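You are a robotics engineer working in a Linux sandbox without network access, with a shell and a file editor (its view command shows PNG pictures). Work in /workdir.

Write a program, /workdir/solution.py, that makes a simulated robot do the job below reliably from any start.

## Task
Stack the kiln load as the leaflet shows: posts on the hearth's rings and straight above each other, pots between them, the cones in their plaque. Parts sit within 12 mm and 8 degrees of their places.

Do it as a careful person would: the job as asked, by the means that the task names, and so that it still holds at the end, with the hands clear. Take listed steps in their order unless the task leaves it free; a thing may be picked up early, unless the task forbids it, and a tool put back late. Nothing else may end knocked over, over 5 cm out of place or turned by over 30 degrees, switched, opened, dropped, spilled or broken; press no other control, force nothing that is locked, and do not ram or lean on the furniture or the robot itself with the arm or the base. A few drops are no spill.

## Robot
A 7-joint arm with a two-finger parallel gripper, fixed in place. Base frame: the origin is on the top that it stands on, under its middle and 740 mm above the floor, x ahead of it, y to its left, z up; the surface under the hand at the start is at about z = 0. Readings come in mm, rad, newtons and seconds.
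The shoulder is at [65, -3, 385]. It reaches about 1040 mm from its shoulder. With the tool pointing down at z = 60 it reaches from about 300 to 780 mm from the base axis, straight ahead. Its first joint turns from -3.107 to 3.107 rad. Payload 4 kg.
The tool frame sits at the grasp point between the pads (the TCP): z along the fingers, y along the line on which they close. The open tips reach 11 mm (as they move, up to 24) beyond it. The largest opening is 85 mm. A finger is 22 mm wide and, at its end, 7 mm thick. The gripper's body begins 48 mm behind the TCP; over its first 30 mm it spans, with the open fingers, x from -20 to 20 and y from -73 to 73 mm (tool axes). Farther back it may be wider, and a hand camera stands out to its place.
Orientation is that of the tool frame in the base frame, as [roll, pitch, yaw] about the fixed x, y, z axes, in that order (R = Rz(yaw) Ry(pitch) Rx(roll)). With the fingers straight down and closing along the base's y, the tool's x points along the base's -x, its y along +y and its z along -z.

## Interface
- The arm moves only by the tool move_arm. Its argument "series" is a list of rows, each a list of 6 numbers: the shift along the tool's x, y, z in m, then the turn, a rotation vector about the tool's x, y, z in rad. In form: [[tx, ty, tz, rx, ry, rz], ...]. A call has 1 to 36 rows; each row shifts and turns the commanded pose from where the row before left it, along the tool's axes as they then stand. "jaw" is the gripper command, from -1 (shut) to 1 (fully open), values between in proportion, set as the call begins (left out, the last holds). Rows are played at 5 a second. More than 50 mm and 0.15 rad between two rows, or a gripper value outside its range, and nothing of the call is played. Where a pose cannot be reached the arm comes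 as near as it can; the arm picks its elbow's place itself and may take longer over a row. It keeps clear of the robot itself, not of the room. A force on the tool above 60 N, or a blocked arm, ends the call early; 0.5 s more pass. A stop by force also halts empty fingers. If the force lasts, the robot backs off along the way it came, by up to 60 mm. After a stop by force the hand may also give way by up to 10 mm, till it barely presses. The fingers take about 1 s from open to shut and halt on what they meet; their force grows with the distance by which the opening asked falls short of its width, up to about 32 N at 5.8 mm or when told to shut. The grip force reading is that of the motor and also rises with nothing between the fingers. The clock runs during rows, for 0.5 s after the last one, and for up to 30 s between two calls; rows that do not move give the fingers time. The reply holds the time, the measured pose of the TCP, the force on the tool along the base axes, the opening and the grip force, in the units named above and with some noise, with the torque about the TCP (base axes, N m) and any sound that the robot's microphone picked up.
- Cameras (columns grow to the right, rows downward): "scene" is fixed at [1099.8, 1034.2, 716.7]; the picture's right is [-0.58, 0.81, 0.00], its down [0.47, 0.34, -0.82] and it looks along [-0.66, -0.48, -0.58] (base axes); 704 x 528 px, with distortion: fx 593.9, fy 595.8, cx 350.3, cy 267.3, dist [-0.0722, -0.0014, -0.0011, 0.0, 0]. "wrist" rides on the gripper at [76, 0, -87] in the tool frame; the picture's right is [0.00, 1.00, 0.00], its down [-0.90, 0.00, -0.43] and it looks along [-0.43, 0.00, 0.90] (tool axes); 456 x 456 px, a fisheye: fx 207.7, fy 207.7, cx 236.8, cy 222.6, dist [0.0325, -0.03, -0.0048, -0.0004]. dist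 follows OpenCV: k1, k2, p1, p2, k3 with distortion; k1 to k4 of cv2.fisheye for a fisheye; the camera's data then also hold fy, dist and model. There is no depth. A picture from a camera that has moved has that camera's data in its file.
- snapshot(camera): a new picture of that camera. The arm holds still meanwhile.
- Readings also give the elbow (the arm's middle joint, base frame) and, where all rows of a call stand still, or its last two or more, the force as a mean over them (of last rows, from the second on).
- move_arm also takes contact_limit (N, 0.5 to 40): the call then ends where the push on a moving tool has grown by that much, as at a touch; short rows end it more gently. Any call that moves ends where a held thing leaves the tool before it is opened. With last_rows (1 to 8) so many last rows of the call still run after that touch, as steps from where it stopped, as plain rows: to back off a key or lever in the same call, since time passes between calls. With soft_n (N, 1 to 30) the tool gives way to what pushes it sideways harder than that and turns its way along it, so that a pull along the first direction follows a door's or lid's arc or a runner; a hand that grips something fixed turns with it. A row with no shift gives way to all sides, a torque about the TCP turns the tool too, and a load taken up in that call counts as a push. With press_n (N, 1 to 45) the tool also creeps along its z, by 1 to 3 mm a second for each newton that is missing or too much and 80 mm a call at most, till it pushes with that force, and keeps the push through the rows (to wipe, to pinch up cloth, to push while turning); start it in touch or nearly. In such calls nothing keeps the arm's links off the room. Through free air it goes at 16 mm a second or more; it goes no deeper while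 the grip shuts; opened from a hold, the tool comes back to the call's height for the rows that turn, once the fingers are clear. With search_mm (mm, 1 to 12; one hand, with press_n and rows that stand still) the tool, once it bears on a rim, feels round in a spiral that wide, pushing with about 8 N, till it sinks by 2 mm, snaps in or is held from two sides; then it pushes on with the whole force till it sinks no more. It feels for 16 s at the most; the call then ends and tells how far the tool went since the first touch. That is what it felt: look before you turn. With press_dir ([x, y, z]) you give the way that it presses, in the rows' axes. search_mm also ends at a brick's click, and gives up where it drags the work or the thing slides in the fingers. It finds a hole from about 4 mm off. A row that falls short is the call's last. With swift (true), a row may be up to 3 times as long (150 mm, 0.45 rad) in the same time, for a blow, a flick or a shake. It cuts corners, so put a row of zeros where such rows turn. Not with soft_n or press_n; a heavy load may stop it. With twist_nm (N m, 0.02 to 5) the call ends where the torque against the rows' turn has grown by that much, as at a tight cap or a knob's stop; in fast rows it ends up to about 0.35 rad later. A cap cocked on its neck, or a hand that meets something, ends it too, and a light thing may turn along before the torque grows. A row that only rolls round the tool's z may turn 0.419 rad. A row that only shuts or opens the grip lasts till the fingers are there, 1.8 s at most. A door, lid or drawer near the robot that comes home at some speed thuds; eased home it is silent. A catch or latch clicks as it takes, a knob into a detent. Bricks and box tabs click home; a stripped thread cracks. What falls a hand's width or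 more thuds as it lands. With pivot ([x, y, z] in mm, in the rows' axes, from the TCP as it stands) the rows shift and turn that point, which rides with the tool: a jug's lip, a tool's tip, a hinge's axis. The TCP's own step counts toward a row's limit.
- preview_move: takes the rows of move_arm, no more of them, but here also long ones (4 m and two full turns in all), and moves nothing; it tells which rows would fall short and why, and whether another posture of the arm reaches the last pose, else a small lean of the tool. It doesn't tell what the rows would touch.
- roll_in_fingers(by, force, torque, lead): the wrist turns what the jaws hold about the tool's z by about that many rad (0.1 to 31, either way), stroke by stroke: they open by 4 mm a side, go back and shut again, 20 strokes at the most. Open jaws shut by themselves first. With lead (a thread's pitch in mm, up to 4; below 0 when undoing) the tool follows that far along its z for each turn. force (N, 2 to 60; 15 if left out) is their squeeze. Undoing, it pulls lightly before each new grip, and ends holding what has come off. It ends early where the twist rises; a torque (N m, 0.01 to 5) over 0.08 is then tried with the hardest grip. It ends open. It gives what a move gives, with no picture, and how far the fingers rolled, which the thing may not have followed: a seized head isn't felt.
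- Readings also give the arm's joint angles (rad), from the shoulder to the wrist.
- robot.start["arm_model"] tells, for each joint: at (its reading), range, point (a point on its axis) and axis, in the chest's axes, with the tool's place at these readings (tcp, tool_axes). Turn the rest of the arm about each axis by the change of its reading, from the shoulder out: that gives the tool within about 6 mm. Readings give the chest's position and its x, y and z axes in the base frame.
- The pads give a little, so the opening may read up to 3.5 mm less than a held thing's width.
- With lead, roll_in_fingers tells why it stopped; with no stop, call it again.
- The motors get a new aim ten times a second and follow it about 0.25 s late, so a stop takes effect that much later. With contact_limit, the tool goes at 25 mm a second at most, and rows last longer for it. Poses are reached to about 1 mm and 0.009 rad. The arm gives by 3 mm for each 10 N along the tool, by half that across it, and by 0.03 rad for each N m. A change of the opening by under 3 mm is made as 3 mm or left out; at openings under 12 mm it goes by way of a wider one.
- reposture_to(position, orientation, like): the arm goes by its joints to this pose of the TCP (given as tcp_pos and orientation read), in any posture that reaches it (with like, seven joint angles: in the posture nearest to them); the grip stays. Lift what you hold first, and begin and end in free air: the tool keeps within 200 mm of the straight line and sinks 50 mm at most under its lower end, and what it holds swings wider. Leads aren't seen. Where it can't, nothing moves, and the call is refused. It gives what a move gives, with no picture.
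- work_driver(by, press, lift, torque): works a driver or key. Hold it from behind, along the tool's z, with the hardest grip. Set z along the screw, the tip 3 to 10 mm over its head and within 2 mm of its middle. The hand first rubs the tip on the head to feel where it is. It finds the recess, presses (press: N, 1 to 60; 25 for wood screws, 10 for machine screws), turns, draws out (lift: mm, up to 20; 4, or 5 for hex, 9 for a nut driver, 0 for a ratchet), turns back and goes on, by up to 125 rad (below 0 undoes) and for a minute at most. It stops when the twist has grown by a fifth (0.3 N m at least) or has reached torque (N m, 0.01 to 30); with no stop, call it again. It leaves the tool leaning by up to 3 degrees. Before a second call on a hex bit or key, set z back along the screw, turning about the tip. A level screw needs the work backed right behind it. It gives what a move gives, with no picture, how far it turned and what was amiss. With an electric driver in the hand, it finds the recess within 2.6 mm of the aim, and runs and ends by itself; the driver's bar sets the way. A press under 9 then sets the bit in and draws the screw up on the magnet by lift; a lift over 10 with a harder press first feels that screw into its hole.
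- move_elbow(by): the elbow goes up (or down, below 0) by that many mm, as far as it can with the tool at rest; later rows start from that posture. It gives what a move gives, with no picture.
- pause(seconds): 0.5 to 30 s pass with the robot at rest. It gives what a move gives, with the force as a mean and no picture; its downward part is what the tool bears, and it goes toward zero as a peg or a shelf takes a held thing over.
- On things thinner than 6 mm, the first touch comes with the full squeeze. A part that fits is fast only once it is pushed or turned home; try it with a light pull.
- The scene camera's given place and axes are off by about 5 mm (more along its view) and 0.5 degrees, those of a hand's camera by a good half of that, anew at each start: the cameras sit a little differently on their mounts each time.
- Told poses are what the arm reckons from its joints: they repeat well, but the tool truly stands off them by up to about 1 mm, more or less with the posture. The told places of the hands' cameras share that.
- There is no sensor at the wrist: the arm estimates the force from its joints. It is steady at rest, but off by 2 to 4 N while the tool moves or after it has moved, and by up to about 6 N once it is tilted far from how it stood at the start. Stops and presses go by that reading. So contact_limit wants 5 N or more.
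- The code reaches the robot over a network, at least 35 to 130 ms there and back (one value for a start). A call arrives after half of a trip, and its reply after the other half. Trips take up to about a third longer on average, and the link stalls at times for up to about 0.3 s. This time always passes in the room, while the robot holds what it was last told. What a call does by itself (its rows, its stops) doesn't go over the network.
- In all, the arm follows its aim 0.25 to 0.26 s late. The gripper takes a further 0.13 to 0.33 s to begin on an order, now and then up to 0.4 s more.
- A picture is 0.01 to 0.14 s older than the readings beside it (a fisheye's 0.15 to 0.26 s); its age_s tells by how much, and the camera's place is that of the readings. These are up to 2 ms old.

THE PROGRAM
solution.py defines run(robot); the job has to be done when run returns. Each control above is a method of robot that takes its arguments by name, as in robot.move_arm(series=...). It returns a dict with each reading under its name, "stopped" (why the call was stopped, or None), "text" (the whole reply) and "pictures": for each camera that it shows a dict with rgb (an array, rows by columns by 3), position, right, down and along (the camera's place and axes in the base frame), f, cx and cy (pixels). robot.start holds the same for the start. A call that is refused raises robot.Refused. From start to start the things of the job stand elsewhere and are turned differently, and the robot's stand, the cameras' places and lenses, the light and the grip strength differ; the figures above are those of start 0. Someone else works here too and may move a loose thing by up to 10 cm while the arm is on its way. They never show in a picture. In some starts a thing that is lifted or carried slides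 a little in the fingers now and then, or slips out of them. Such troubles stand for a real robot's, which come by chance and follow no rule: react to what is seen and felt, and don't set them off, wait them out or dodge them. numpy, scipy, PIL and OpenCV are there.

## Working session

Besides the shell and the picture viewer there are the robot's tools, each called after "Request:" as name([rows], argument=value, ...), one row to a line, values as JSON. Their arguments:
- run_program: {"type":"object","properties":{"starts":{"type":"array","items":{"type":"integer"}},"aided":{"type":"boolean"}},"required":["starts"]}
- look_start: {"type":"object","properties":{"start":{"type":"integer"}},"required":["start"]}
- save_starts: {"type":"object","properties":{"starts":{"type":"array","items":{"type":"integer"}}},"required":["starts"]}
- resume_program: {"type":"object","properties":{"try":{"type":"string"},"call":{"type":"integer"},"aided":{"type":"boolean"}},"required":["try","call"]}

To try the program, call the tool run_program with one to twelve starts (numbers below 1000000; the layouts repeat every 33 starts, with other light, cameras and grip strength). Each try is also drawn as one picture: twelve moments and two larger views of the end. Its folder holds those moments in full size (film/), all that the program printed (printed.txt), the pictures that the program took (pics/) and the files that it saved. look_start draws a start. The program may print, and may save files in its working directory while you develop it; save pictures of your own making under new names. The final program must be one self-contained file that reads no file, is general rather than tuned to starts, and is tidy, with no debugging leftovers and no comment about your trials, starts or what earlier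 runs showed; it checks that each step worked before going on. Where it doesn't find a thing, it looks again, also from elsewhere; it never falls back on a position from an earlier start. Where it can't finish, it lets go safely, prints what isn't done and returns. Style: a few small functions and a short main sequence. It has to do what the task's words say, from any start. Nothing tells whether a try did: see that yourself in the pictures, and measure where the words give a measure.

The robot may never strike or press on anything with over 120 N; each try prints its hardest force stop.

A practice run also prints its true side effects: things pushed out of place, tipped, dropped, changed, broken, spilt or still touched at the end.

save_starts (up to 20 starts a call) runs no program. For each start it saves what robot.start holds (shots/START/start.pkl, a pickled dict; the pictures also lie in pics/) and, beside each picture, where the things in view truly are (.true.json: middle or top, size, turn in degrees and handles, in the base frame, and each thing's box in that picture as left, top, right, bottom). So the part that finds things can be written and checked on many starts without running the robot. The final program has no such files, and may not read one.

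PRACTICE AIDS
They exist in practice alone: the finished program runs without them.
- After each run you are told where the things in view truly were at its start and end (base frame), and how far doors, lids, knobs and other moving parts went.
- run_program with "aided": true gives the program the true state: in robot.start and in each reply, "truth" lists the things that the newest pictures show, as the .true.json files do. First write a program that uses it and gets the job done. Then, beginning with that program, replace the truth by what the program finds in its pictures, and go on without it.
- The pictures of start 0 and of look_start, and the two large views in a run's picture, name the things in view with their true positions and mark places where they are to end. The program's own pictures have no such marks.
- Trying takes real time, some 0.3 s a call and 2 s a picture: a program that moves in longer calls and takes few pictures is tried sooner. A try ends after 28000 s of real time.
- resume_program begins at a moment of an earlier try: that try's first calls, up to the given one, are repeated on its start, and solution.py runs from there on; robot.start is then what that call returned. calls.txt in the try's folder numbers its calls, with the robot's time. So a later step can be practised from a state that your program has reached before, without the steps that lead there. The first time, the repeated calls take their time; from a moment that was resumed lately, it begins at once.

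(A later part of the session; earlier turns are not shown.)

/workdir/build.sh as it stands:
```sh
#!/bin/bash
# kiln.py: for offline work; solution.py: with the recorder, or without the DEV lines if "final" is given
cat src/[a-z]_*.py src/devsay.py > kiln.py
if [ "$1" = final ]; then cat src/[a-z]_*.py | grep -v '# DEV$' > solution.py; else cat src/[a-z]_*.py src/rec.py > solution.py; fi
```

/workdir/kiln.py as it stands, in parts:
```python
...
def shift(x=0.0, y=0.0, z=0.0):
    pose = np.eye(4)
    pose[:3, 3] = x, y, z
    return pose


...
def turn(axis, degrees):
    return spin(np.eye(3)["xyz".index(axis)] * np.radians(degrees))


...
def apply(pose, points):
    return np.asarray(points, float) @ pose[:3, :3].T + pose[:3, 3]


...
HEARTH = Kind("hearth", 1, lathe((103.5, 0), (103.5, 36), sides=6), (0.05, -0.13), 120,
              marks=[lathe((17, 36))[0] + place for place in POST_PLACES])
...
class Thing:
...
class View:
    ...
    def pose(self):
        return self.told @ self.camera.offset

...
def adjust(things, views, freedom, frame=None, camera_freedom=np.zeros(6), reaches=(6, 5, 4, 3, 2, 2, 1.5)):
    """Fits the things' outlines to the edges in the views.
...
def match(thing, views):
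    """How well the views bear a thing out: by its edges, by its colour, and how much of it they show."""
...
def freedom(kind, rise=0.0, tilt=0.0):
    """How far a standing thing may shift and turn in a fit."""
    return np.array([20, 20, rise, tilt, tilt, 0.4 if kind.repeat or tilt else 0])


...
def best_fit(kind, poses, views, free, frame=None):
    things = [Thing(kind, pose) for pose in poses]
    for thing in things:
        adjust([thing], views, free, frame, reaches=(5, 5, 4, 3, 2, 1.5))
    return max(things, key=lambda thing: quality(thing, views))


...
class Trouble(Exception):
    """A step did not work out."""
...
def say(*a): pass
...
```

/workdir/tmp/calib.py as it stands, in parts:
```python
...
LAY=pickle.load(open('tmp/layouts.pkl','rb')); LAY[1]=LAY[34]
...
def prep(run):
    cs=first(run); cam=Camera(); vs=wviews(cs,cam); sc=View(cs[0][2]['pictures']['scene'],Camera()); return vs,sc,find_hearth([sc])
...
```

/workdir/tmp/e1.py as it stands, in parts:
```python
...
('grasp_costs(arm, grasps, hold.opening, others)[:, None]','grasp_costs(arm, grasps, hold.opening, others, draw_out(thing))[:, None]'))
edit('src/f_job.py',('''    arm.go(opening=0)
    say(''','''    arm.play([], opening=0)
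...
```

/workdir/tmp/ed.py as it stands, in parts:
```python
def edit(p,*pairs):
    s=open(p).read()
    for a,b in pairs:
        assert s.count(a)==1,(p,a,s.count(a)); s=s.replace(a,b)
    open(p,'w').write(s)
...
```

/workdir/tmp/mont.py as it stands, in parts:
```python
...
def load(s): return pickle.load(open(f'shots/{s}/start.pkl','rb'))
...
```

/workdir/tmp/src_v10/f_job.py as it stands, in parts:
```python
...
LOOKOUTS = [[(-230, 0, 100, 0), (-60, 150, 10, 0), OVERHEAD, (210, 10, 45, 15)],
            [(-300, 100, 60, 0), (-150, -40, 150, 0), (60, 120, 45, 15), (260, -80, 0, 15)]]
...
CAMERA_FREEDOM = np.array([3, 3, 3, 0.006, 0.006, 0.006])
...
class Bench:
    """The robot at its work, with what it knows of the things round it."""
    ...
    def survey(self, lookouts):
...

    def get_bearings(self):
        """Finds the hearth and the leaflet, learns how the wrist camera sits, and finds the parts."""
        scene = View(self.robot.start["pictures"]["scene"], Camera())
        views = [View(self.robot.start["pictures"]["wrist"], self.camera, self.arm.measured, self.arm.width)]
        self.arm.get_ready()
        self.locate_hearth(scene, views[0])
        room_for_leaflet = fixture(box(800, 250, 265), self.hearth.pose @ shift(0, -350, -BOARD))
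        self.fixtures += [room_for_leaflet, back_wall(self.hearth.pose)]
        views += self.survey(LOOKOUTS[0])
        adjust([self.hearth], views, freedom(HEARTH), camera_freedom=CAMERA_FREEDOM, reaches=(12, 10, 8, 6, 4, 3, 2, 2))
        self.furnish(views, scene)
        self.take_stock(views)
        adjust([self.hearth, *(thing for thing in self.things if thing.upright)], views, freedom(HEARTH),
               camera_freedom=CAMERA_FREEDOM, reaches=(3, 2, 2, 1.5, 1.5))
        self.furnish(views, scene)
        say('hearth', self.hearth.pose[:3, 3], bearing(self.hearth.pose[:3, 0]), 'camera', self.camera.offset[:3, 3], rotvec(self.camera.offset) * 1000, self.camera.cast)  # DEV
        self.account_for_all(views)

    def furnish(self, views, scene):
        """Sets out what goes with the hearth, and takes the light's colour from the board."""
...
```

```bash
cd /workdir && cat dev.py; cat src/rec.py; cat tmp/contacts.py; ls runs
```

```text
from kiln import *
import lib,json,pickle,time
from lib import save
np.set_printoptions(precision=2,suppress=True,linewidth=200)
ALL=[0]+list(range(2,33))+[34]
def tool_of(pic):
    t=shift(*pic['position']); t[:3,:3]=np.transpose([pic['right'],pic['down'],pic['along']])
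    m=shift(76,0,-87); m[:3,:3]=np.transpose([[0,1,0],unit(np.array([-.9,0,-.43])),unit(np.array([-.43,0,.9]))])
    return t@inv(m)
def mkview(pic,cam=None,opening=85):
    v=View(pic,cam or Camera(),tool_of(pic),opening); v.rgb=pic['rgb']; return v
def pv(run,n,cam=None,opening=85): return mkview(lib.loadpic(f'runs/{run}/pics/{n:03d}_wrist.png'),cam,opening)
def draw(v,things,s=2,mask=True,gamma=1):
    im=cv2.resize(v.rgb,None,fx=s,fy=s,interpolation=cv2.INTER_CUBIC); im=(255*(im/255.)**gamma).astype(np.uint8)
    if mask:
        cs,_=cv2.findContours(cv2.resize((v.clear>.5).astype(np.uint8),None,fx=s,fy=s),cv2.RETR_LIST,cv2.CHAIN_APPROX_NONE); cv2.drawContours(im,cs,-1,(255,0,255))
    for t in things:
        for p in outline(t,v)[1]: cv2.circle(im,[int(round(x)) for x in (p+.5)*s-.5],1 if s>1.5 else 0,(0,255,255),-1)
    return im
def crop(v,things,n=200,pad=1.3,gamma=1):
    px=v.project(apply(things[0].pose,things[0].kind.rings.reshape(-1,3))); m=(px.max(0)+px.min(0))/2; s=n/np.ptp(px,axis=0).max()/pad
    im=cv2.warpAffine(v.rgb,np.array([[s,0,n/2-s*m[0]],[0,s,n/2-s*m[1]]]),(n,n),flags=cv2.INTER_CUBIC); im=(255*(im/255.)**gamma).astype(np.uint8)
    for t in things:
        for p in outline(t,v)[1]: cv2.circle(im,[int(round(x)) for x in (p-m)*s+n/2],0 if n<250 else 1,(0,255,255),-1)
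    return im
def sheet(name,ims,cols):
    H=max(i.shape[0] for i in ims);W=max(i.shape[1] for i in ims)
    ims=[cv2.copyMakeBorder(i,0,H-i.shape[0],0,W-i.shape[1],0) for i in ims]
    while len(ims)%cols: ims.append(ims[0]*0)
    save(name,np.vstack([np.hstack(ims[i:i+cols]) for i in range(0,len(ims),cols)]))
def text(im,t): cv2.putText(im,str(t),(3,13),0,.45,(0,0,0),3); cv2.putText(im,str(t),(3,13),0,.45,(255,255,0),1); return im
import glob,os
def calls(run):
    f=open(f'/workdir/runs/{run}/calls.pkl','rb'); out=[]; files=sorted(glob.glob(f'/workdir/runs/{run}/pics/*.png'),key=lambda p:int(os.path.basename(p).split('_')[0]))
    while 1:
        try: out.append(pickle.load(f))
        except EOFError: break
    for name,kw,r in out:
        for c,p in r['pictures'].items():
            k=next(x for x in files if x.endswith(c+'.png')); files.remove(k); p['rgb']=cv2.imread(k)[:,:,::-1].copy(); p['file']=os.path.basename(k)
    return out
def rpose(r):
    p=shift(*r['tcp_pos']); p[:3,:3]=Rotation.from_euler('xyz',r['orientation']).as_matrix(); return p
def wviews(cs,cam):
    vs=[]
    for n,kw,r0 in cs:
        if 'tcp_pos' in r0: r=r0
        if 'wrist' in r0['pictures']:
            p=r0['pictures']['wrist']; v=View(p,cam,rpose(r),r['gripper_width']); v.rgb=p['rgb']; v.file=p['file']; v.reading=r; vs.append(v)
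    return vs
NAMES={'tall kiln post':TALL,'short kiln post':SHORT,'sake cup':CUP,'sauce dish':DISH,'round kiln shelf':SHELF,'bud vase':VASE}
def true_things(s): return [(NAMES[t['name']],np.array(t['centre']),t['tilt']) for t in lib.truth(s)]
def setup(run,n=5):
    cs=calls(run); cam=Camera(); vs=wviews(cs,cam); v=mkview(cs[0][2]['pictures']['scene']); res=[]
    H=find_hearth(v); H.pose=max((H.pose@turn('z',k) for k in (0,120,240)),key=lambda p:p[:2,1]@(p[:2,3]-[60,0]))
    adjust([H],vs[:n],freedom(HEARTH),camera_freedom=np.array([3,3,3,.006,.006,.006]),reaches=(12,10,8,6,4,3,2,2))
    g=apply(H.pose,[(x,y,0) for x in range(-420,421,20) for y in range(-100,200,20)])
    cam.cast=np.median(np.vstack([sample(v.tints,v.project(g))[v.shows(v.project(g))] for v in vs[:n]]),0)-BOARD_TINT
    return cs,vs,H,v
def wire(im,v,t,s,col=(0,255,255)):
    R=t.kind.rings; L=[np.r_[r,r[:1]] for r in R]+[R[:,i] for i in range(0,R.shape[1],max(1,R.shape[1]//4))]
    for l in L:
        P=np.vstack([np.linspace(a,b,12) for a,b in zip(l,l[1:])]); cv2.polylines(im,[((v.project(apply(t.pose,P))+.5)*s).astype(np.int32)],0,col)
    return im
class Replay:
    class Refused(Exception): pass
    def __init__(s,run): s.cs=calls(run); s.start=s.cs[0][2]; s.count=0
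    def __getattr__(s,name):
        def call(**kw):
            s.count+=1
            while s.cs[s.count][0]!=name: s.count+=1
            return s.cs[s.count][2]
        return call


# ---- development recorder
import pickle as _pk, time as _time
_LOG = open('log.txt', 'w')
def say(*a): print(*a, file=_LOG, flush=True)
class Recorder:
    def __init__(s, robot):
        s.robot, s.start, s.Refused, s.file = robot, robot.start, robot.Refused, open('calls.pkl', 'wb')
        s.count = -1
        s.keep('start', {}, robot.start)
    def keep(s, name, kw, r):
        s.count += 1
        _pk.dump((name, kw, {**r, 'pictures': {c: {k: v for k, v in p.items() if k != 'rgb'} for c, p in r.get('pictures', {}).items()}}), s.file); s.file.flush()
    def __getattr__(s, name):
        def call(**kw):
            r = getattr(s.robot, name)(**kw); s.keep(name, kw, r); return r
        return call

KEYS = {0: 1099.8, 2: 771.2, 3: 475.3, 4: 651.5, 5: 905.9, 6: 828.0, 7: 463.7, 8: 329.6, 9: 666.7, 10: 394.0, 11: 486.2, 12: 559.9, 13: 440.2, 14: 93.0, 15: 823.4, 16: 322.5, 17: 475.7, 18: 747.1, 19: 708.4, 20: 108.9, 21: 422.6, 22: 267.7, 23: 779.5, 24: 408.5, 25: 1069.0, 26: 545.3, 27: 95.4, 28: 263.3, 29: 551.8, 30: 436.1, 31: -80.3, 32: 587.8, 34: 479.2}
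SCHEDULE = {}
_seen = {}
def DROP(bench, move, when):
    n = {v: k for k, v in KEYS.items()}.get(round(float(bench.robot.start['pictures']['scene']['position'][0]), 1))
    key = move.thing.kind.name, when
    _seen[key] = _seen.get(key, 0) + 1
    how = SCHEDULE.get(n, {}).get((*key, _seen[key]))
    if not how: return
    arm = bench.arm; say('DROP', n, key, how)
    if 'off' in how: move.release = shift(*how['off']) @ move.release; return
    if 'down' in how: arm.go(shift(z=how['down']) @ move.release)
    arm.go(shift(*how.get('by', (0, 0, 0))) @ arm.pose)
    arm.go(arm.pose @ turn('y', how.get('tilt', 0)), step=20)
    arm.go(opening=move.hold.opening); arm.go(shift(z=60) @ arm.pose); arm.go(opening=0)
_run = run
def run(robot):
    try: _run(robot)
    except Exception:
        import traceback; say(traceback.format_exc()); print('CRASH')

_state = {}
_init, _play, _pick = Bench.__init__, Arm.play, pick_up
def _init2(s, robot): _init(s, robot); _state['bench'] = s
def pick_up(bench, move): _state['move'] = move; return _pick(bench, move)
def _play2(s, poses, opening=None, **k):
    b, m = _state['bench'], _state.get('move')
    obs = b.scenery(m.thing if m else None)
    g = gaps(np.array([s.pose] + poses), hand_balls(s.width if not opening else opening), obs).min(1)
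    if g.min() < 2: say('   GAP', round(g.min(), 1), obs[g.argmin()].kind.name, 'with', m and m.thing.kind.name, 'call', b.robot.count + 1)
    return _play(s, poses, opening, **k)
Bench.__init__, Arm.play = _init2, _play2
import sys,glob,pickle
for pat in sys.argv[1:]:
  for f in sorted(glob.glob(f'runs/{pat}*/calls.pkl')):
    fh=open(f,'rb'); i=-1; ev=[]
    while 1:
        try: n,kw,r=pickle.load(fh); i+=1
        except EOFError: break
        ev+=[(i,k) for k in r if 'leant' in k or 'out of reach' in k]+[(i,r[k]) for k in ('heard',) if k in r]
        if r.get('stopped') and not (kw.get('contact_limit')==6): ev.append((i,r['stopped'][:60]))
    print(f.split('/')[1],ev)
003_start15
004_start0
005_start0
006_start0
007_start0
008_start0
009_start0
010_start15
010_start18
010_start2
010_start4
010_start6
010_start8
011_start0
012_start0
013_start0
014_start0
014_start2
014_start5
014_start6
014_start7
014_start8
015_start10
015_start11
015_start12
015_start15
015_start2
015_start3
015_start4
015_start5
015_start6
015_start7
015_start8
015_start9
016_start12
016_start14
016_start2
016_start4
016_start6
016_start8
017_start0
017_start11
017_start3
017_start5
017_start7
017_start9
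018_start8
019_start115
019_start116
019_start117
019_start118
019_start119
019_start120
019_start121
019_start122
019_start123
019_start124
019_start125
019_start126
021_start1001
021_start102
021_start103
021_start112
021_start114
021_start125
021_start127
021_start128
021_start129
021_start130
021_start131
021_start133
022_start1005
022_start1008
022_start1012
022_start1017
022_start1019
022_start102
022_start112
022_start114
022_start115
022_start128
022_start130
022_start131
023_start0
023_start1009
023_start1017
023_start1019
023_start103
023_start11
023_start3
023_start5
023_start7
023_start9
024_start2000
024_start2001
024_start2002
024_start2003
024_start2004
024_start2005
024_start2006
024_start2007
024_start2008
024_start2009
024_start2010
024_start2011
025_start2004
025_start2012
025_start2013
025_start2014
025_start2015
025_start2016
025_start2017
025_start2018
025_start2019
025_start2020
025_start2021
025_start2022
026_start2016
027_start2023
027_start2024
027_start2025
027_start2026
027_start2027
027_start2028
027_start2029
027_start2030
027_start2031
027_start2032
027_start2033
027_start2034
028_start14
028_start2011
028_start2027
030_start1012
030_start1014
030_start2011
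030_start2012
030_start2027
030_start3009
030_start3013
030_start3018
031_start3009
031_start3018
032_start2035
032_start2036
032_start2037
032_start2038
032_start2039
032_start2040
032_start2041
032_start2042
032_start2043
032_start2044
032_start2045
032_start2046
```

```bash
cd /workdir && cat ed.py && python - <<'EOF'
from ed import edit
edit('src/f_job.py',
('''    def get_bearings(self):
''','''    def calibrate(self, views):
        """Fits the hearth to the wrist camera's views, and with it how that camera sits. False if they disagree."""
        guesses = [shift(x, y) @ self.hearth.pose for x, y in product(range(-45, 46, 15), repeat=2)]
        self.camera.offset = np.eye(4)
        self.hearth = best_fit(HEARTH, guesses, views, freedom(HEARTH))
        adjust([self.hearth], views, freedom(HEARTH), camera_freedom=CAMERA_FREEDOM, reaches=(6, 5, 4, 3, 2, 2))
        say('calibrated', self.hearth.pose[:3, 3], np.array(match(self.hearth, views)))  # DEV
        return match(self.hearth, views)[0] > 0.62

    def get_bearings(self):
'''),
('''        views += self.survey(LOOKOUTS[0])
        adjust([self.hearth], views, freedom(HEARTH), camera_freedom=CAMERA_FREEDOM, reaches=(12, 10, 8, 6, 4, 3, 2, 2))
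        self.furnish(views, scene)
''','''        for lookouts in LOOKOUTS:
            views += self.survey(lookouts)
            if self.calibrate(views):
                break
        else:
            raise Trouble("the hearth was not made out clearly")
        self.furnish(views, scene)
'''))
EOF
./build.sh
cat > tmp/calib_all2.py <<'EOF'
import sys; sys.path.insert(0,'tmp')
from calib import *
rng=np.random.default_rng(int(sys.argv[1]))
runs=[r.split('/')[1] for r in sorted(glob.glob('runs/02[1-7]*')+glob.glob('runs/03[02]*')) if '026_' not in r][int(sys.argv[1])::2]
out=[]
class B: pass
for run in runs:
    try: vs,sc,H0=prep(run)
    except Exception as e: continue
    T=LAY[int(run.split('start')[1])%33]['H']; row=[norm((H0.pose-T)[:2,3])]
    a=rng.uniform(0,360); far=shift(*apply(turn('z',a),(45,0,0)))@T@turn('z',rng.uniform(-4,4))
    for start in (H0.pose,far):
        b=B(); b.camera=vs[0].camera; b.hearth=Thing(HEARTH,start); t=time.process_time()
        ok=Bench.calibrate(b,vs)
        row+=[norm((b.hearth.pose-T)[:2,3]),match(b.hearth,vs)[0],time.process_time()-t]
    out.append((run,row))
    pickle.dump(out,open(f'tmp/calibB{sys.argv[1]}.pkl','wb'))
EOF
export OMP_NUM_THREADS=1
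(timeout 560 python tmp/calib_all2.py 0 & timeout 560 python tmp/calib_all2.py 1; wait)
python - <<'EOF'
import pickle,numpy as np
o=pickle.load(open('tmp/calibB0.pkl','rb'))+pickle.load(open('tmp/calibB1.pkl','rb'))
a=np.array([r for _,r in o]); np.set_printoptions(precision=2,suppress=True,linewidth=200)
print(len(a)); print(np.percentile(a,[0,5,50,95,100],axis=0))
for n,r in o:
    if r[1]>3 or r[4]>3 or r[2]<.78: print(n,np.array(r))
EOF
```

```text
def edit(p,*pairs):
    s=open(p).read()
    for a,b in pairs:
        assert s.count(a)==1,(p,a,s.count(a)); s=s.replace(a,b)
    open(p,'w').write(s)
def between(p,a,b,new):
    s=open(p).read(); i=s.index(a); j=s.index(b,i) if b else len(s); open(p,'w').write(s[:i]+new+s[j:])
83
[[ 1.42  0.29  0.8   1.73  0.29  0.8   1.69]
 [ 3.31  0.55  0.84  1.76  0.55  0.84  1.74]
 [ 8.15  1.24  0.89  2.15  1.24  0.89  1.96]
 [15.45  2.24  0.91  2.78  2.24  0.91  2.76]
 [25.36  2.78  0.91  3.05  2.77  0.91  3.09]]
```

```bash
cd /workdir && cp -r src tmp/src_v11 && ./build.sh && python -c "import ast;ast.parse(open('solution.py').read())"
```

```text
(no output)
```

Request:
run_program(starts=[2041,2047,2048,2049,2050,2051,2052,2053,2054,2055,2056,2057])

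```text
start 2041: the program ran to its end; ended at 767 s after 409 calls; force stops 0; side effects: none; picture: runs/033_start2041/film.png
truly, at the start (base frame, mm): tall kiln post middle [598.0, 325.0, 42.0], turned -180.0 degrees; sake cup middle [669.0, 308.0, 35.0], turned 110.0 degrees; tall kiln post middle [598.0, 400.0, 42.0], turned -180.0 degrees; sake cup middle [663.0, 407.0, 35.0], turned -180.0 degrees; tall kiln post middle [598.0, 475.0, 42.0], turned -180.0 degrees; sake cup middle [663.0, 489.0, 35.0], turned -180.0 degrees; round kiln shelf middle [800.0, 380.0, 56.0], turned -180.0 degrees; short kiln post middle [302.0, 325.0, 32.0], turned 180.0 degrees; sauce dish middle [237.0, 325.0, 26.0], turned -180.0 degrees; short kiln post middle [302.0, 400.0, 32.0], turned 180.0 degrees; sauce dish middle [220.0, 417.0, 26.0], turned -111.0 degrees; short kiln post middle [285.0, 494.0, 32.0], turned -125.0 degrees; sauce dish middle [162.0, 598.0, 26.0], turned -177.0 degrees; round kiln shelf middle [100.0, 380.0, 56.0], turned -180.0 degrees; bud vase middle [435.0, 613.0, 43.0], turned 6.0 degrees; bud vase middle [662.0, 581.0, 43.0], turned 4.0 degrees
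truly, at the end (base frame, mm): sake cup middle [404.0, 375.0, 71.0], turned 120.0 degrees; tall kiln post middle [392.0, 434.0, 78.0], turned 180.0 degrees; round kiln shelf middle [447.0, 400.0, 112.0], turned 105.0 degrees; short kiln post middle [392.0, 435.0, 136.0], turned 151.0 degrees; round kiln shelf middle [446.0, 401.0, 160.0], turned 24.0 degrees; bud vase middle [494.0, 373.0, 195.0], turned -9.0 degrees; bud vase middle [405.0, 373.0, 195.0], turned 49.0 degrees; cone plaque middle [449.0, 444.0, 172.0], turned 180.0 degrees; yellow witness cone middle [484.0, 447.0, 204.0], turned 179.0 degrees; orange witness cone middle [449.0, 448.0, 204.0], turned -180.0 degrees; purple witness cone middle [416.0, 443.0, 204.0], turned 60.0 degrees; kiln hearth middle [450.0, 400.0, 30.0], turned 180.0 degrees; kiln ware board middle [450.0, 450.0, 26.0], turned 180.0 degrees; kiln leaflet middle [402.0, 132.0, 133.0], turned -171.0 degrees
The kiln load is stacked.

start 2047: the program ran to its end; ended at 814 s after 433 calls; force stops 0; side effects: none; picture: runs/033_start2047/film.png
truly, at the start (base frame, mm): tall kiln post middle [594.0, 312.0, 42.0], turned 73.0 degrees; sake cup middle [661.0, 310.0, 35.0], turned -93.0 degrees; tall kiln post middle [598.0, 400.0, 42.0], turned -180.0 degrees; sake cup middle [663.0, 407.0, 35.0], turned -180.0 degrees; tall kiln post middle [598.0, 475.0, 42.0], turned -180.0 degrees; sake cup middle [663.0, 489.0, 35.0], turned -180.0 degrees; round kiln shelf middle [800.0, 380.0, 56.0], turned -180.0 degrees; short kiln post middle [302.0, 325.0, 32.0], turned 180.0 degrees; sauce dish middle [208.0, 320.0, 26.0], turned -154.0 degrees; short kiln post middle [302.0, 400.0, 32.0], turned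 180.0 degrees; sauce dish middle [127.0, 626.0, 21.0], turned -171.0 degrees; short kiln post middle [285.0, 462.0, 32.0], turned -149.0 degrees; sauce dish middle [415.0, 595.0, 26.0], turned 0.0 degrees; round kiln shelf middle [100.0, 380.0, 56.0], turned -180.0 degrees; bud vase middle [643.0, 583.0, 43.0], turned 62.0 degrees; bud vase middle [718.0, 603.0, 43.0], turned -32.0 degrees
truly, at the end (base frame, mm): sake cup middle [403.0, 375.0, 71.0], turned -121.0 degrees; tall kiln post middle [392.0, 435.0, 78.0], turned -180.0 degrees; round kiln shelf middle [450.0, 399.0, 112.0], turned 101.0 degrees; short kiln post middle [392.0, 433.0, 136.0], turned 150.0 degrees; sauce dish middle [402.0, 376.0, 130.0], turned -146.0 degrees; round kiln shelf middle [449.0, 399.0, 160.0], turned 23.0 degrees; bud vase middle [493.0, 373.0, 195.0], turned 46.0 degrees; bud vase middle [403.0, 376.0, 195.0], turned 28.0 degrees; cone plaque middle [449.0, 443.0, 172.0], turned 180.0 degrees; yellow witness cone middle [486.0, 446.0, 204.0], turned 179.0 degrees; orange witness cone middle [448.0, 446.0, 204.0], turned -179.0 degrees; purple witness cone middle [410.0, 442.0, 204.0], turned -60.0 degrees; kiln hearth middle [450.0, 400.0, 30.0], turned -180.0 degrees; kiln ware board middle [450.0, 450.0, 26.0], turned 180.0 degrees; kiln leaflet middle [433.0, 136.0, 133.0], turned -171.0 degrees
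Looking again: the cup is not where it was.
The kiln load is stacked.

start 2048: the program ran to its end; ended at 784 s after 407 calls; force stops 0; side effects: none; picture: runs/033_start2048/film.png
truly, at the start (base frame, mm): tall kiln post middle [598.0, 325.0, 42.0], turned -180.0 degrees; sake cup middle [663.0, 325.0, 35.0], turned 180.0 degrees; tall kiln post middle [593.0, 420.0, 42.0], turned -91.0 degrees; sake cup middle [663.0, 407.0, 35.0], turned -180.0 degrees; tall kiln post middle [598.0, 475.0, 42.0], turned -180.0 degrees; sake cup middle [663.0, 489.0, 35.0], turned -180.0 degrees; round kiln shelf middle [800.0, 380.0, 56.0], turned -180.0 degrees; short kiln post middle [302.0, 325.0, 32.0], turned 180.0 degrees; sauce dish middle [183.0, 274.0, 21.0], turned -105.0 degrees; short kiln post middle [302.0, 400.0, 32.0], turned 180.0 degrees; sauce dish middle [417.0, 589.0, 26.0], turned -157.0 degrees; short kiln post middle [302.0, 475.0, 32.0], turned -180.0 degrees; sauce dish middle [132.0, 628.0, 20.0], turned 109.0 degrees; round kiln shelf middle [100.0, 380.0, 56.0], turned -180.0 degrees; bud vase middle [514.0, 570.0, 43.0], turned -67.0 degrees; bud vase middle [665.0, 572.0, 43.0], turned -116.0 degrees
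truly, at the end (base frame, mm): sake cup middle [405.0, 374.0, 71.0], turned 120.0 degrees; tall kiln post middle [393.0, 434.0, 78.0], turned -180.0 degrees; round kiln shelf middle [448.0, 400.0, 112.0], turned -163.0 degrees; short kiln post middle [393.0, 435.0, 136.0], turned 165.0 degrees; sauce dish middle [404.0, 375.0, 130.0], turned 119.0 degrees; round kiln shelf middle [452.0, 399.0, 160.0], turned 21.0 degrees; bud vase middle [494.0, 374.0, 195.0], turned -81.0 degrees; bud vase middle [406.0, 374.0, 195.0], turned -87.0 degrees; cone plaque middle [449.0, 442.0, 172.0], turned 180.0 degrees; yellow witness cone middle [488.0, 442.0, 204.0], turned 60.0 degrees; orange witness cone middle [449.0, 445.0, 204.0], turned 179.0 degrees; purple witness cone middle [413.0, 446.0, 204.0], turned 180.0 degrees; kiln hearth middle [450.0, 400.0, 30.0], turned -180.0 degrees; kiln ware board middle [450.0, 450.0, 26.0], turned -180.0 degrees; kiln leaflet middle [449.0, 132.0, 133.0], turned 174.0 degrees
The kiln load is stacked.

start 2049: the program ran to its end; ended at 754 s after 407 calls; force stops 0; side effects: none; picture: runs/033_start2049/film.png
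truly, at the start (base frame, mm): tall kiln post middle [498.0, 325.0, 42.0], turned -180.0 degrees; sake cup middle [563.0, 325.0, 35.0], turned 180.0 degrees; tall kiln post middle [498.0, 400.0, 42.0], turned -180.0 degrees; sake cup middle [567.0, 468.0, 35.0], turned -13.0 degrees; tall kiln post middle [498.0, 475.0, 42.0], turned -180.0 degrees; sake cup middle [628.0, 250.0, 23.0], turned 175.0 degrees; round kiln shelf middle [700.0, 380.0, 56.0], turned -180.0 degrees; short kiln post middle [202.0, 325.0, 32.0], turned 180.0 degrees; sauce dish middle [111.0, 326.0, 26.0], turned 93.0 degrees; short kiln post middle [202.0, 400.0, 32.0], turned 180.0 degrees; sauce dish middle [137.0, 407.0, 26.0], turned -180.0 degrees; short kiln post middle [202.0, 475.0, 32.0], turned -180.0 degrees; sauce dish middle [282.0, 590.0, 26.0], turned -83.0 degrees; round kiln shelf middle [0.0, 380.0, 56.0], turned -180.0 degrees; bud vase middle [569.0, 600.0, 43.0], turned -134.0 degrees; bud vase middle [725.0, 561.0, 43.0], turned -36.0 degrees
truly, at the end (base frame, mm): sake cup middle [350.0, 453.0, 71.0], turned -165.0 degrees; tall kiln post middle [293.0, 434.0, 78.0], turned -165.0 degrees; sake cup middle [305.0, 374.0, 71.0], turned -59.0 degrees; round kiln shelf middle [351.0, 399.0, 112.0], turned 95.0 degrees; short kiln post middle [293.0, 435.0, 136.0], turned 150.0 degrees; sauce dish middle [304.0, 374.0, 130.0], turned 150.0 degrees; round kiln shelf middle [350.0, 400.0, 160.0], turned 8.0 degrees; bud vase middle [395.0, 374.0, 195.0], turned -134.0 degrees; bud vase middle [304.0, 375.0, 195.0], turned 54.0 degrees; cone plaque middle [351.0, 444.0, 172.0], turned -180.0 degrees; yellow witness cone middle [383.0, 444.0, 204.0], turned -59.0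 degrees; orange witness cone middle [351.0, 447.0, 204.0], turned -180.0 degrees; purple witness cone middle [314.0, 448.0, 204.0], turned -180.0 degrees; kiln hearth middle [350.0, 400.0, 30.0], turned -180.0 degrees; kiln ware board middle [350.0, 450.0, 26.0], turned 180.0 degrees; kiln leaflet middle [345.0, 126.0, 133.0], turned 172.0 degrees
The kiln load is stacked.

start 2050: the program ran to its end; ended at 790 s after 432 calls; force stops 0; side effects: none; picture: runs/033_start2050/film.png
truly, at the start (base frame, mm): tall kiln post middle [591.0, 242.0, 42.0], turned 73.0 degrees; sake cup middle [663.0, 225.0, 35.0], turned -180.0 degrees; tall kiln post middle [608.0, 289.0, 42.0], turned 164.0 degrees; sake cup middle [663.0, 307.0, 35.0], turned -180.0 degrees; tall kiln post middle [604.0, 366.0, 42.0], turned -178.0 degrees; sake cup middle [663.0, 389.0, 35.0], turned -180.0 degrees; round kiln shelf middle [800.0, 280.0, 56.0], turned -180.0 degrees; short kiln post middle [302.0, 225.0, 32.0], turned 180.0 degrees; sauce dish middle [228.0, 194.0, 26.0], turned 81.0 degrees; short kiln post middle [302.0, 300.0, 32.0], turned 180.0 degrees; sauce dish middle [237.0, 307.0, 26.0], turned -180.0 degrees; short kiln post middle [302.0, 375.0, 32.0], turned -180.0 degrees; sauce dish middle [378.0, 487.0, 26.0], turned 94.0 degrees; round kiln shelf middle [100.0, 280.0, 56.0], turned -180.0 degrees; bud vase middle [635.0, 497.0, 43.0], turned 140.0 degrees; bud vase middle [806.0, 423.0, 43.0], turned -52.0 degrees
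truly, at the end (base frame, mm): tall kiln post middle [508.0, 334.0, 78.0], turned 90.0 degrees; sake cup middle [404.0, 275.0, 71.0], turned -136.0 degrees; tall kiln post middle [393.0, 334.0, 78.0], turned 179.0 degrees; sake cup middle [451.0, 352.0, 71.0], turned -165.0 degrees; sake cup middle [495.0, 272.0, 71.0], turned 144.0 degrees; round kiln shelf middle [451.0, 300.0, 112.0], turned -162.0 degrees; short kiln post middle [392.0, 333.0, 136.0], turned 165.0 degrees; sauce dish middle [495.0, 273.0, 130.0], turned 96.0 degrees; short kiln post middle [508.0, 333.0, 136.0], turned 150.0 degrees; sauce dish middle [405.0, 273.0, 130.0], turned 120.0 degrees; sauce dish middle [451.0, 353.0, 130.0], turned 78.0 degrees; round kiln shelf middle [449.0, 307.0, 160.0], turned 24.0 degrees; bud vase middle [495.0, 273.0, 195.0], turned 125.0 degrees; bud vase middle [405.0, 273.0, 195.0], turned 38.0 degrees; cone plaque middle [450.0, 343.0, 172.0], turned 180.0 degrees; yellow witness cone middle [486.0, 346.0, 204.0], turned 180.0 degrees
Looking again: the cup is not where it was.
The kiln load is stacked.

start 2051: the program ran to its end; ended at 753 s after 407 calls; force stops 0; side effects: none; picture: runs/033_start2051/film.png
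truly, at the start (base frame, mm): tall kiln post middle [598.0, 325.0, 42.0], turned -180.0 degrees; sake cup middle [663.0, 302.0, 35.0], turned -114.0 degrees; tall kiln post middle [598.0, 400.0, 42.0], turned -180.0 degrees; sake cup middle [663.0, 407.0, 35.0], turned 180.0 degrees; tall kiln post middle [598.0, 475.0, 42.0], turned -180.0 degrees; sake cup middle [663.0, 489.0, 35.0], turned 180.0 degrees; round kiln shelf middle [800.0, 380.0, 56.0], turned -180.0 degrees; short kiln post middle [302.0, 325.0, 32.0], turned 180.0 degrees; sauce dish middle [167.0, 273.0, 20.0], turned -8.0 degrees; short kiln post middle [302.0, 400.0, 32.0], turned 180.0 degrees; sauce dish middle [237.0, 407.0, 26.0], turned -180.0 degrees; short kiln post middle [302.0, 475.0, 32.0], turned 180.0 degrees; sauce dish middle [237.0, 489.0, 26.0], turned -180.0 degrees; round kiln shelf middle [100.0, 380.0, 56.0], turned -180.0 degrees; bud vase middle [681.0, 595.0, 43.0], turned 82.0 degrees; bud vase middle [531.0, 593.0, 43.0], turned -49.0 degrees
truly, at the end (base frame, mm): sake cup middle [450.0, 453.0, 71.0], turned -100.0 degrees; tall kiln post middle [508.0, 434.0, 78.0], turned 180.0 degrees; sake cup middle [405.0, 374.0, 71.0], turned 120.0 degrees; tall kiln post middle [392.0, 434.0, 78.0], turned -157.0 degrees; sake cup middle [495.0, 375.0, 71.0], turned -180.0 degrees; round kiln shelf middle [449.0, 401.0, 112.0], turned -163.0 degrees; short kiln post middle [393.0, 435.0, 136.0], turned 165.0 degrees; sauce dish middle [493.0, 377.0, 130.0], turned -166.0 degrees; short kiln post middle [508.0, 435.0, 136.0], turned 165.0 degrees; sauce dish middle [404.0, 375.0, 130.0], turned 165.0 degrees; sauce dish middle [450.0, 453.0, 130.0], turned -150.0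 degrees; round kiln shelf middle [450.0, 401.0, 160.0], turned 21.0 degrees; bud vase middle [406.0, 374.0, 195.0], turned 35.0 degrees; bud vase middle [494.0, 374.0, 195.0], turned -63.0 degrees; cone plaque middle [449.0, 445.0, 172.0], turned 0.0 degrees; yellow witness cone middle [485.0, 449.0, 204.0], turned -179.0 degrees
The kiln load is stacked.

start 2052: the program ran to its end; ended at 881 s after 456 calls; force stops 0; side effects: none; picture: runs/033_start2052/film.png
truly, at the start (base frame, mm): tall kiln post middle [598.0, 325.0, 42.0], turned -180.0 degrees; sake cup middle [663.0, 325.0, 35.0], turned 180.0 degrees; tall kiln post middle [598.0, 400.0, 42.0], turned -180.0 degrees; sake cup middle [663.0, 407.0, 35.0], turned -180.0 degrees; tall kiln post middle [598.0, 475.0, 42.0], turned -180.0 degrees; sake cup middle [663.0, 489.0, 35.0], turned -180.0 degrees; round kiln shelf middle [800.0, 380.0, 56.0], turned -180.0 degrees; short kiln post middle [302.0, 325.0, 32.0], turned 180.0 degrees; sauce dish middle [237.0, 325.0, 26.0], turned -180.0 degrees; short kiln post middle [302.0, 400.0, 32.0], turned 180.0 degrees; sauce dish middle [237.0, 407.0, 26.0], turned -180.0 degrees; short kiln post middle [302.0, 475.0, 32.0], turned -180.0 degrees; sauce dish middle [474.0, 593.0, 26.0], turned 145.0 degrees; round kiln shelf middle [100.0, 380.0, 56.0], turned -180.0 degrees; bud vase middle [651.0, 567.0, 43.0], turned -166.0 degrees; bud vase middle [823.0, 599.0, 43.0], turned 9.0 degrees
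truly, at the end (base frame, mm): sake cup middle [450.0, 454.0, 71.0], turned -172.0 degrees; sake cup middle [404.0, 375.0, 71.0], turned 120.0 degrees; tall kiln post middle [393.0, 434.0, 78.0], turned -180.0 degrees; round kiln shelf middle [449.0, 399.0, 112.0], turned -163.0 degrees; short kiln post middle [393.0, 435.0, 136.0], turned 150.0 degrees; sauce dish middle [405.0, 375.0, 130.0], turned 119.0 degrees; round kiln shelf middle [454.0, 402.0, 160.0], turned 21.0 degrees; bud vase middle [496.0, 372.0, 195.0], turned 179.0 degrees; bud vase middle [405.0, 376.0, 195.0], turned 96.0 degrees; cone plaque middle [451.0, 445.0, 172.0], turned 179.0 degrees; yellow witness cone middle [489.0, 444.0, 204.0], turned 59.0 degrees; orange witness cone middle [451.0, 450.0, 204.0], turned 179.0 degrees; purple witness cone middle [416.0, 450.0, 204.0], turned 179.0 degrees; kiln hearth middle [450.0, 400.0, 30.0], turned -180.0 degrees; kiln ware board middle [450.0, 450.0, 26.0], turned -180.0 degrees; kiln leaflet middle [493.0, 116.0, 133.0], turned -169.0 degrees
Looking again: the dish is not where it was.
The kiln load is stacked.

start 2053: the program ran to its end; ended at 747 s after 402 calls; force stops 0; side effects: none; picture: runs/033_start2053/film.png
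truly, at the start (base frame, mm): tall kiln post middle [598.0, 325.0, 42.0], turned -180.0 degrees; sake cup middle [663.0, 325.0, 35.0], turned 180.0 degrees; tall kiln post middle [607.0, 395.0, 42.0], turned -150.0 degrees; sake cup middle [663.0, 407.0, 35.0], turned -180.0 degrees; tall kiln post middle [598.0, 475.0, 42.0], turned -180.0 degrees; sake cup middle [663.0, 489.0, 35.0], turned -180.0 degrees; round kiln shelf middle [800.0, 380.0, 56.0], turned -180.0 degrees; short kiln post middle [307.0, 316.0, 32.0], turned 133.0 degrees; sauce dish middle [216.0, 330.0, 26.0], turned 53.0 degrees; short kiln post middle [302.0, 400.0, 32.0], turned 180.0 degrees; sauce dish middle [237.0, 407.0, 26.0], turned -180.0 degrees; short kiln post middle [302.0, 475.0, 32.0], turned -180.0 degrees; sauce dish middle [237.0, 489.0, 26.0], turned -180.0 degrees; round kiln shelf middle [100.0, 380.0, 56.0], turned -180.0 degrees; bud vase middle [572.0, 587.0, 43.0], turned -34.0 degrees; bud vase middle [655.0, 591.0, 43.0], turned -163.0 degrees
truly, at the end (base frame, mm): sake cup middle [405.0, 374.0, 71.0], turned 120.0 degrees; tall kiln post middle [392.0, 434.0, 78.0], turned -165.0 degrees; round kiln shelf middle [448.0, 401.0, 112.0], turned -163.0 degrees; short kiln post middle [392.0, 434.0, 136.0], turned 103.0 degrees; sauce dish middle [404.0, 374.0, 130.0], turned 150.0 degrees; round kiln shelf middle [448.0, 401.0, 160.0], turned 24.0 degrees; bud vase middle [495.0, 373.0, 195.0], turned -50.0 degrees; bud vase middle [405.0, 374.0, 195.0], turned -118.0 degrees; cone plaque middle [450.0, 443.0, 172.0], turned 180.0 degrees; yellow witness cone middle [486.0, 447.0, 204.0], turned 180.0 degrees; orange witness cone middle [450.0, 447.0,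 204.0], turned 180.0 degrees; purple witness cone middle [414.0, 448.0, 204.0], turned 180.0 degrees; kiln hearth middle [450.0, 400.0, 30.0], turned -180.0 degrees; kiln ware board middle [450.0, 450.0, 26.0], turned -180.0 degrees; kiln leaflet middle [491.0, 113.0, 133.0], turned -178.0 degrees
The kiln load is stacked.

start 2054: the program ran to its end; ended at 825 s after 448 calls; force stops 0; side effects: none; picture: runs/033_start2054/film.png
truly, at the start (base frame, mm): tall kiln post middle [598.0, 325.0, 42.0], turned -180.0 degrees; sake cup middle [663.0, 325.0, 35.0], turned 180.0 degrees; tall kiln post middle [598.0, 400.0, 42.0], turned -180.0 degrees; sake cup middle [663.0, 407.0, 35.0], turned -180.0 degrees; tall kiln post middle [598.0, 475.0, 42.0], turned -180.0 degrees; sake cup middle [663.0, 489.0, 35.0], turned -180.0 degrees; round kiln shelf middle [800.0, 380.0, 56.0], turned -180.0 degrees; short kiln post middle [302.0, 325.0, 32.0], turned 180.0 degrees; sauce dish middle [237.0, 325.0, 26.0], turned -180.0 degrees; short kiln post middle [302.0, 400.0, 32.0], turned 180.0 degrees; sauce dish middle [238.0, 469.0, 26.0], turned -68.0 degrees; short kiln post middle [302.0, 475.0, 32.0], turned -180.0 degrees; sauce dish middle [402.0, 581.0, 26.0], turned 22.0 degrees; round kiln shelf middle [100.0, 380.0, 56.0], turned -180.0 degrees; bud vase middle [685.0, 562.0, 43.0], turned -81.0 degrees; bud vase middle [563.0, 575.0, 43.0], turned -9.0 degrees
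truly, at the end (base frame, mm): sake cup middle [404.0, 375.0, 71.0], turned 120.0 degrees; tall kiln post middle [392.0, 434.0, 78.0], turned -180.0 degrees; round kiln shelf middle [449.0, 401.0, 112.0], turned -160.0 degrees; short kiln post middle [393.0, 435.0, 136.0], turned 150.0 degrees; round kiln shelf middle [448.0, 401.0, 160.0], turned 23.0 degrees; bud vase middle [405.0, 374.0, 195.0], turned -40.0 degrees; bud vase middle [495.0, 374.0, 195.0], turned -24.0 degrees; cone plaque middle [450.0, 444.0, 172.0], turned -180.0 degrees; yellow witness cone middle [487.0, 447.0, 204.0], turned 180.0 degrees; orange witness cone middle [451.0, 447.0, 204.0], turned -179.0 degrees; purple witness cone middle [416.0, 447.0, 204.0], turned -180.0 degrees; kiln hearth middle [450.0, 400.0, 30.0], turned -180.0 degrees; kiln ware board middle [450.0, 450.0, 26.0], turned -180.0 degrees; kiln leaflet middle [450.0, 134.0, 133.0], turned 176.0 degrees
Looking again: the fingers missed the vase.
The kiln load is stacked.

start 2055: the program ran to its end; ended at 781 s after 426 calls; force stops 0; side effects: none; picture: runs/033_start2055/film.png
truly, at the start (base frame, mm): tall kiln post middle [598.0, 325.0, 42.0], turned -180.0 degrees; sake cup middle [663.0, 325.0, 35.0], turned 180.0 degrees; tall kiln post middle [598.0, 400.0, 42.0], turned -180.0 degrees; sake cup middle [663.0, 407.0, 35.0], turned -180.0 degrees; tall kiln post middle [598.0, 475.0, 42.0], turned -180.0 degrees; sake cup middle [663.0, 489.0, 35.0], turned -180.0 degrees; round kiln shelf middle [800.0, 380.0, 56.0], turned -180.0 degrees; short kiln post middle [302.0, 325.0, 32.0], turned 180.0 degrees; sauce dish middle [193.0, 287.0, 26.0], turned -83.0 degrees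; short kiln post middle [302.0, 400.0, 32.0], turned 180.0 degrees; sauce dish middle [390.0, 596.0, 26.0], turned 107.0 degrees; short kiln post middle [302.0, 475.0, 32.0], turned -180.0 degrees; sauce dish middle [237.0, 489.0, 26.0], turned -180.0 degrees; round kiln shelf middle [100.0, 380.0, 56.0], turned -180.0 degrees; bud vase middle [505.0, 571.0, 43.0], turned -13.0 degrees; bud vase middle [645.0, 611.0, 43.0], turned 38.0 degrees
truly, at the end (base frame, mm): sake cup middle [450.0, 453.0, 71.0], turned 165.0 degrees; sake cup middle [405.0, 375.0, 71.0], turned 120.0 degrees; tall kiln post middle [393.0, 434.0, 78.0], turned -180.0 degrees; round kiln shelf middle [448.0, 400.0, 112.0], turned -163.0 degrees; short kiln post middle [393.0, 436.0, 136.0], turned 164.0 degrees; sauce dish middle [405.0, 375.0, 130.0], turned 92.0 degrees; round kiln shelf middle [452.0, 401.0, 160.0], turned 21.0 degrees; bud vase middle [495.0, 376.0, 195.0], turned -29.0 degrees; bud vase middle [406.0, 375.0, 195.0], turned 83.0 degrees; cone plaque middle [450.0, 445.0, 172.0], turned -180.0 degrees; yellow witness cone middle [484.0, 445.0, 204.0], turned -59.0 degrees; orange witness cone middle [450.0, 448.0, 204.0], turned 179.0 degrees; purple witness cone middle [413.0, 448.0, 204.0], turned 180.0 degrees; kiln hearth middle [450.0, 400.0, 30.0], turned -180.0 degrees; kiln ware board middle [450.0, 450.0, 26.0], turned -180.0 degrees; kiln leaflet middle [446.0, 111.0, 133.0], turned 176.0 degrees
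Looking again: the short post is not where it was.
The kiln load is stacked.

start 2056: the program ran to its end; ended at 865 s after 463 calls; force stops 0; side effects: none; picture: runs/033_start2056/film.png
truly, at the start (base frame, mm): tall kiln post middle [598.0, 325.0, 42.0], turned -180.0 degrees; sake cup middle [663.0, 325.0, 35.0], turned 180.0 degrees; tall kiln post middle [598.0, 400.0, 42.0], turned -180.0 degrees; sake cup middle [663.0, 407.0, 35.0], turned -180.0 degrees; tall kiln post middle [598.0, 475.0, 42.0], turned -180.0 degrees; sake cup middle [663.0, 489.0, 35.0], turned -180.0 degrees; round kiln shelf middle [800.0, 380.0, 56.0], turned -180.0 degrees; short kiln post middle [302.0, 325.0, 32.0], turned 180.0 degrees; sauce dish middle [237.0, 325.0, 26.0], turned -180.0 degrees; short kiln post middle [290.0, 409.0, 32.0], turned -1.0 degrees; sauce dish middle [237.0, 407.0, 26.0], turned -180.0 degrees; short kiln post middle [302.0, 475.0, 32.0], turned -180.0 degrees; sauce dish middle [431.0, 589.0, 26.0], turned -112.0 degrees; round kiln shelf middle [100.0, 380.0, 56.0], turned -180.0 degrees; bud vase middle [549.0, 579.0, 43.0], turned -54.0 degrees; bud vase middle [694.0, 559.0, 43.0], turned -4.0 degrees
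truly, at the end (base frame, mm): tall kiln post middle [508.0, 434.0, 78.0], turned -180.0 degrees; sake cup middle [405.0, 374.0, 71.0], turned 120.0 degrees; tall kiln post middle [392.0, 434.0, 78.0], turned -178.0 degrees; round kiln shelf middle [450.0, 400.0, 112.0], turned 104.0 degrees; short kiln post middle [393.0, 435.0, 136.0], turned 150.0 degrees; sauce dish middle [404.0, 375.0, 130.0], turned -127.0 degrees; round kiln shelf middle [453.0, 400.0, 160.0], turned 21.0 degrees; bud vase middle [495.0, 374.0, 195.0], turned -69.0 degrees; bud vase middle [406.0, 374.0, 195.0], turned 177.0 degrees; cone plaque middle [449.0, 444.0, 172.0], turned 180.0 degrees; yellow witness cone middle [488.0, 443.0, 204.0], turned 61.0 degrees; orange witness cone middle [449.0, 447.0, 204.0], turned 180.0 degrees; purple witness cone middle [413.0, 447.0, 204.0], turned 180.0 degrees; kiln hearth middle [450.0, 400.0, 30.0], turned -180.0 degrees; kiln leaflet middle [403.0, 160.0, 133.0], turned -179.0 degrees; kiln ware board middle [450.0, 450.0, 26.0], turned 180.0 degrees
Looking again: stopped in row 4: the held thing left the tool; the commanded pose is now the measured one.
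The kiln load is stacked.

start 2057: the program ran to its end; ended at 811 s after 429 calls; force stops 0; side effects: none; picture: runs/033_start2057/film.png
truly, at the start (base frame, mm): tall kiln post middle [598.0, 325.0, 42.0], turned -180.0 degrees; sake cup middle [664.0, 295.0, 35.0], turned 170.0 degrees; tall kiln post middle [598.0, 400.0, 42.0], turned -180.0 degrees; sake cup middle [663.0, 407.0, 35.0], turned -180.0 degrees; tall kiln post middle [598.0, 475.0, 42.0], turned -180.0 degrees; sake cup middle [663.0, 489.0, 35.0], turned -180.0 degrees; round kiln shelf middle [800.0, 380.0, 56.0], turned -180.0 degrees; short kiln post middle [302.0, 325.0, 32.0], turned 180.0 degrees; sauce dish middle [223.0, 305.0, 26.0], turned -84.0 degrees; short kiln post middle [302.0, 400.0, 32.0], turned 180.0 degrees; sauce dish middle [237.0, 407.0, 26.0], turned -180.0 degrees; short kiln post middle [302.0, 475.0, 32.0], turned 180.0 degrees; sauce dish middle [189.0, 610.0, 26.0], turned -7.0 degrees; round kiln shelf middle [100.0, 380.0, 56.0], turned -180.0 degrees; bud vase middle [693.0, 595.0, 43.0], turned 88.0 degrees; bud vase middle [818.0, 525.0, 43.0], turned -55.0 degrees
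truly, at the end (base frame, mm): tall kiln post middle [509.0, 434.0, 78.0], turned -164.0 degrees; sake cup middle [405.0, 374.0, 71.0], turned 120.0 degrees; tall kiln post middle [394.0, 434.0, 78.0], turned -179.0 degrees; round kiln shelf middle [449.0, 400.0, 112.0], turned -163.0 degrees; short kiln post middle [394.0, 434.0, 136.0], turned 168.0 degrees; sauce dish middle [405.0, 375.0, 130.0], turned -34.0 degrees; round kiln shelf middle [453.0, 399.0, 160.0], turned 24.0 degrees; bud vase middle [496.0, 373.0, 195.0], turned 133.0 degrees; bud vase middle [405.0, 374.0, 195.0], turned 19.0 degrees; cone plaque middle [451.0, 442.0, 172.0], turned 0.0 degrees; yellow witness cone middle [486.0, 445.0, 204.0], turned 180.0 degrees; orange witness cone middle [450.0, 445.0, 204.0], turned 180.0 degrees; purple witness cone middle [416.0, 446.0, 204.0], turned -180.0 degrees; kiln hearth middle [450.0, 400.0, 30.0], turned -180.0 degrees; kiln ware board middle [450.0, 450.0, 26.0], turned -180.0 degrees; kiln leaflet middle [438.0, 108.0, 133.0], turned 173.0 degrees
Looking again: the short post is not where it was.
The kiln load is stacked.
```

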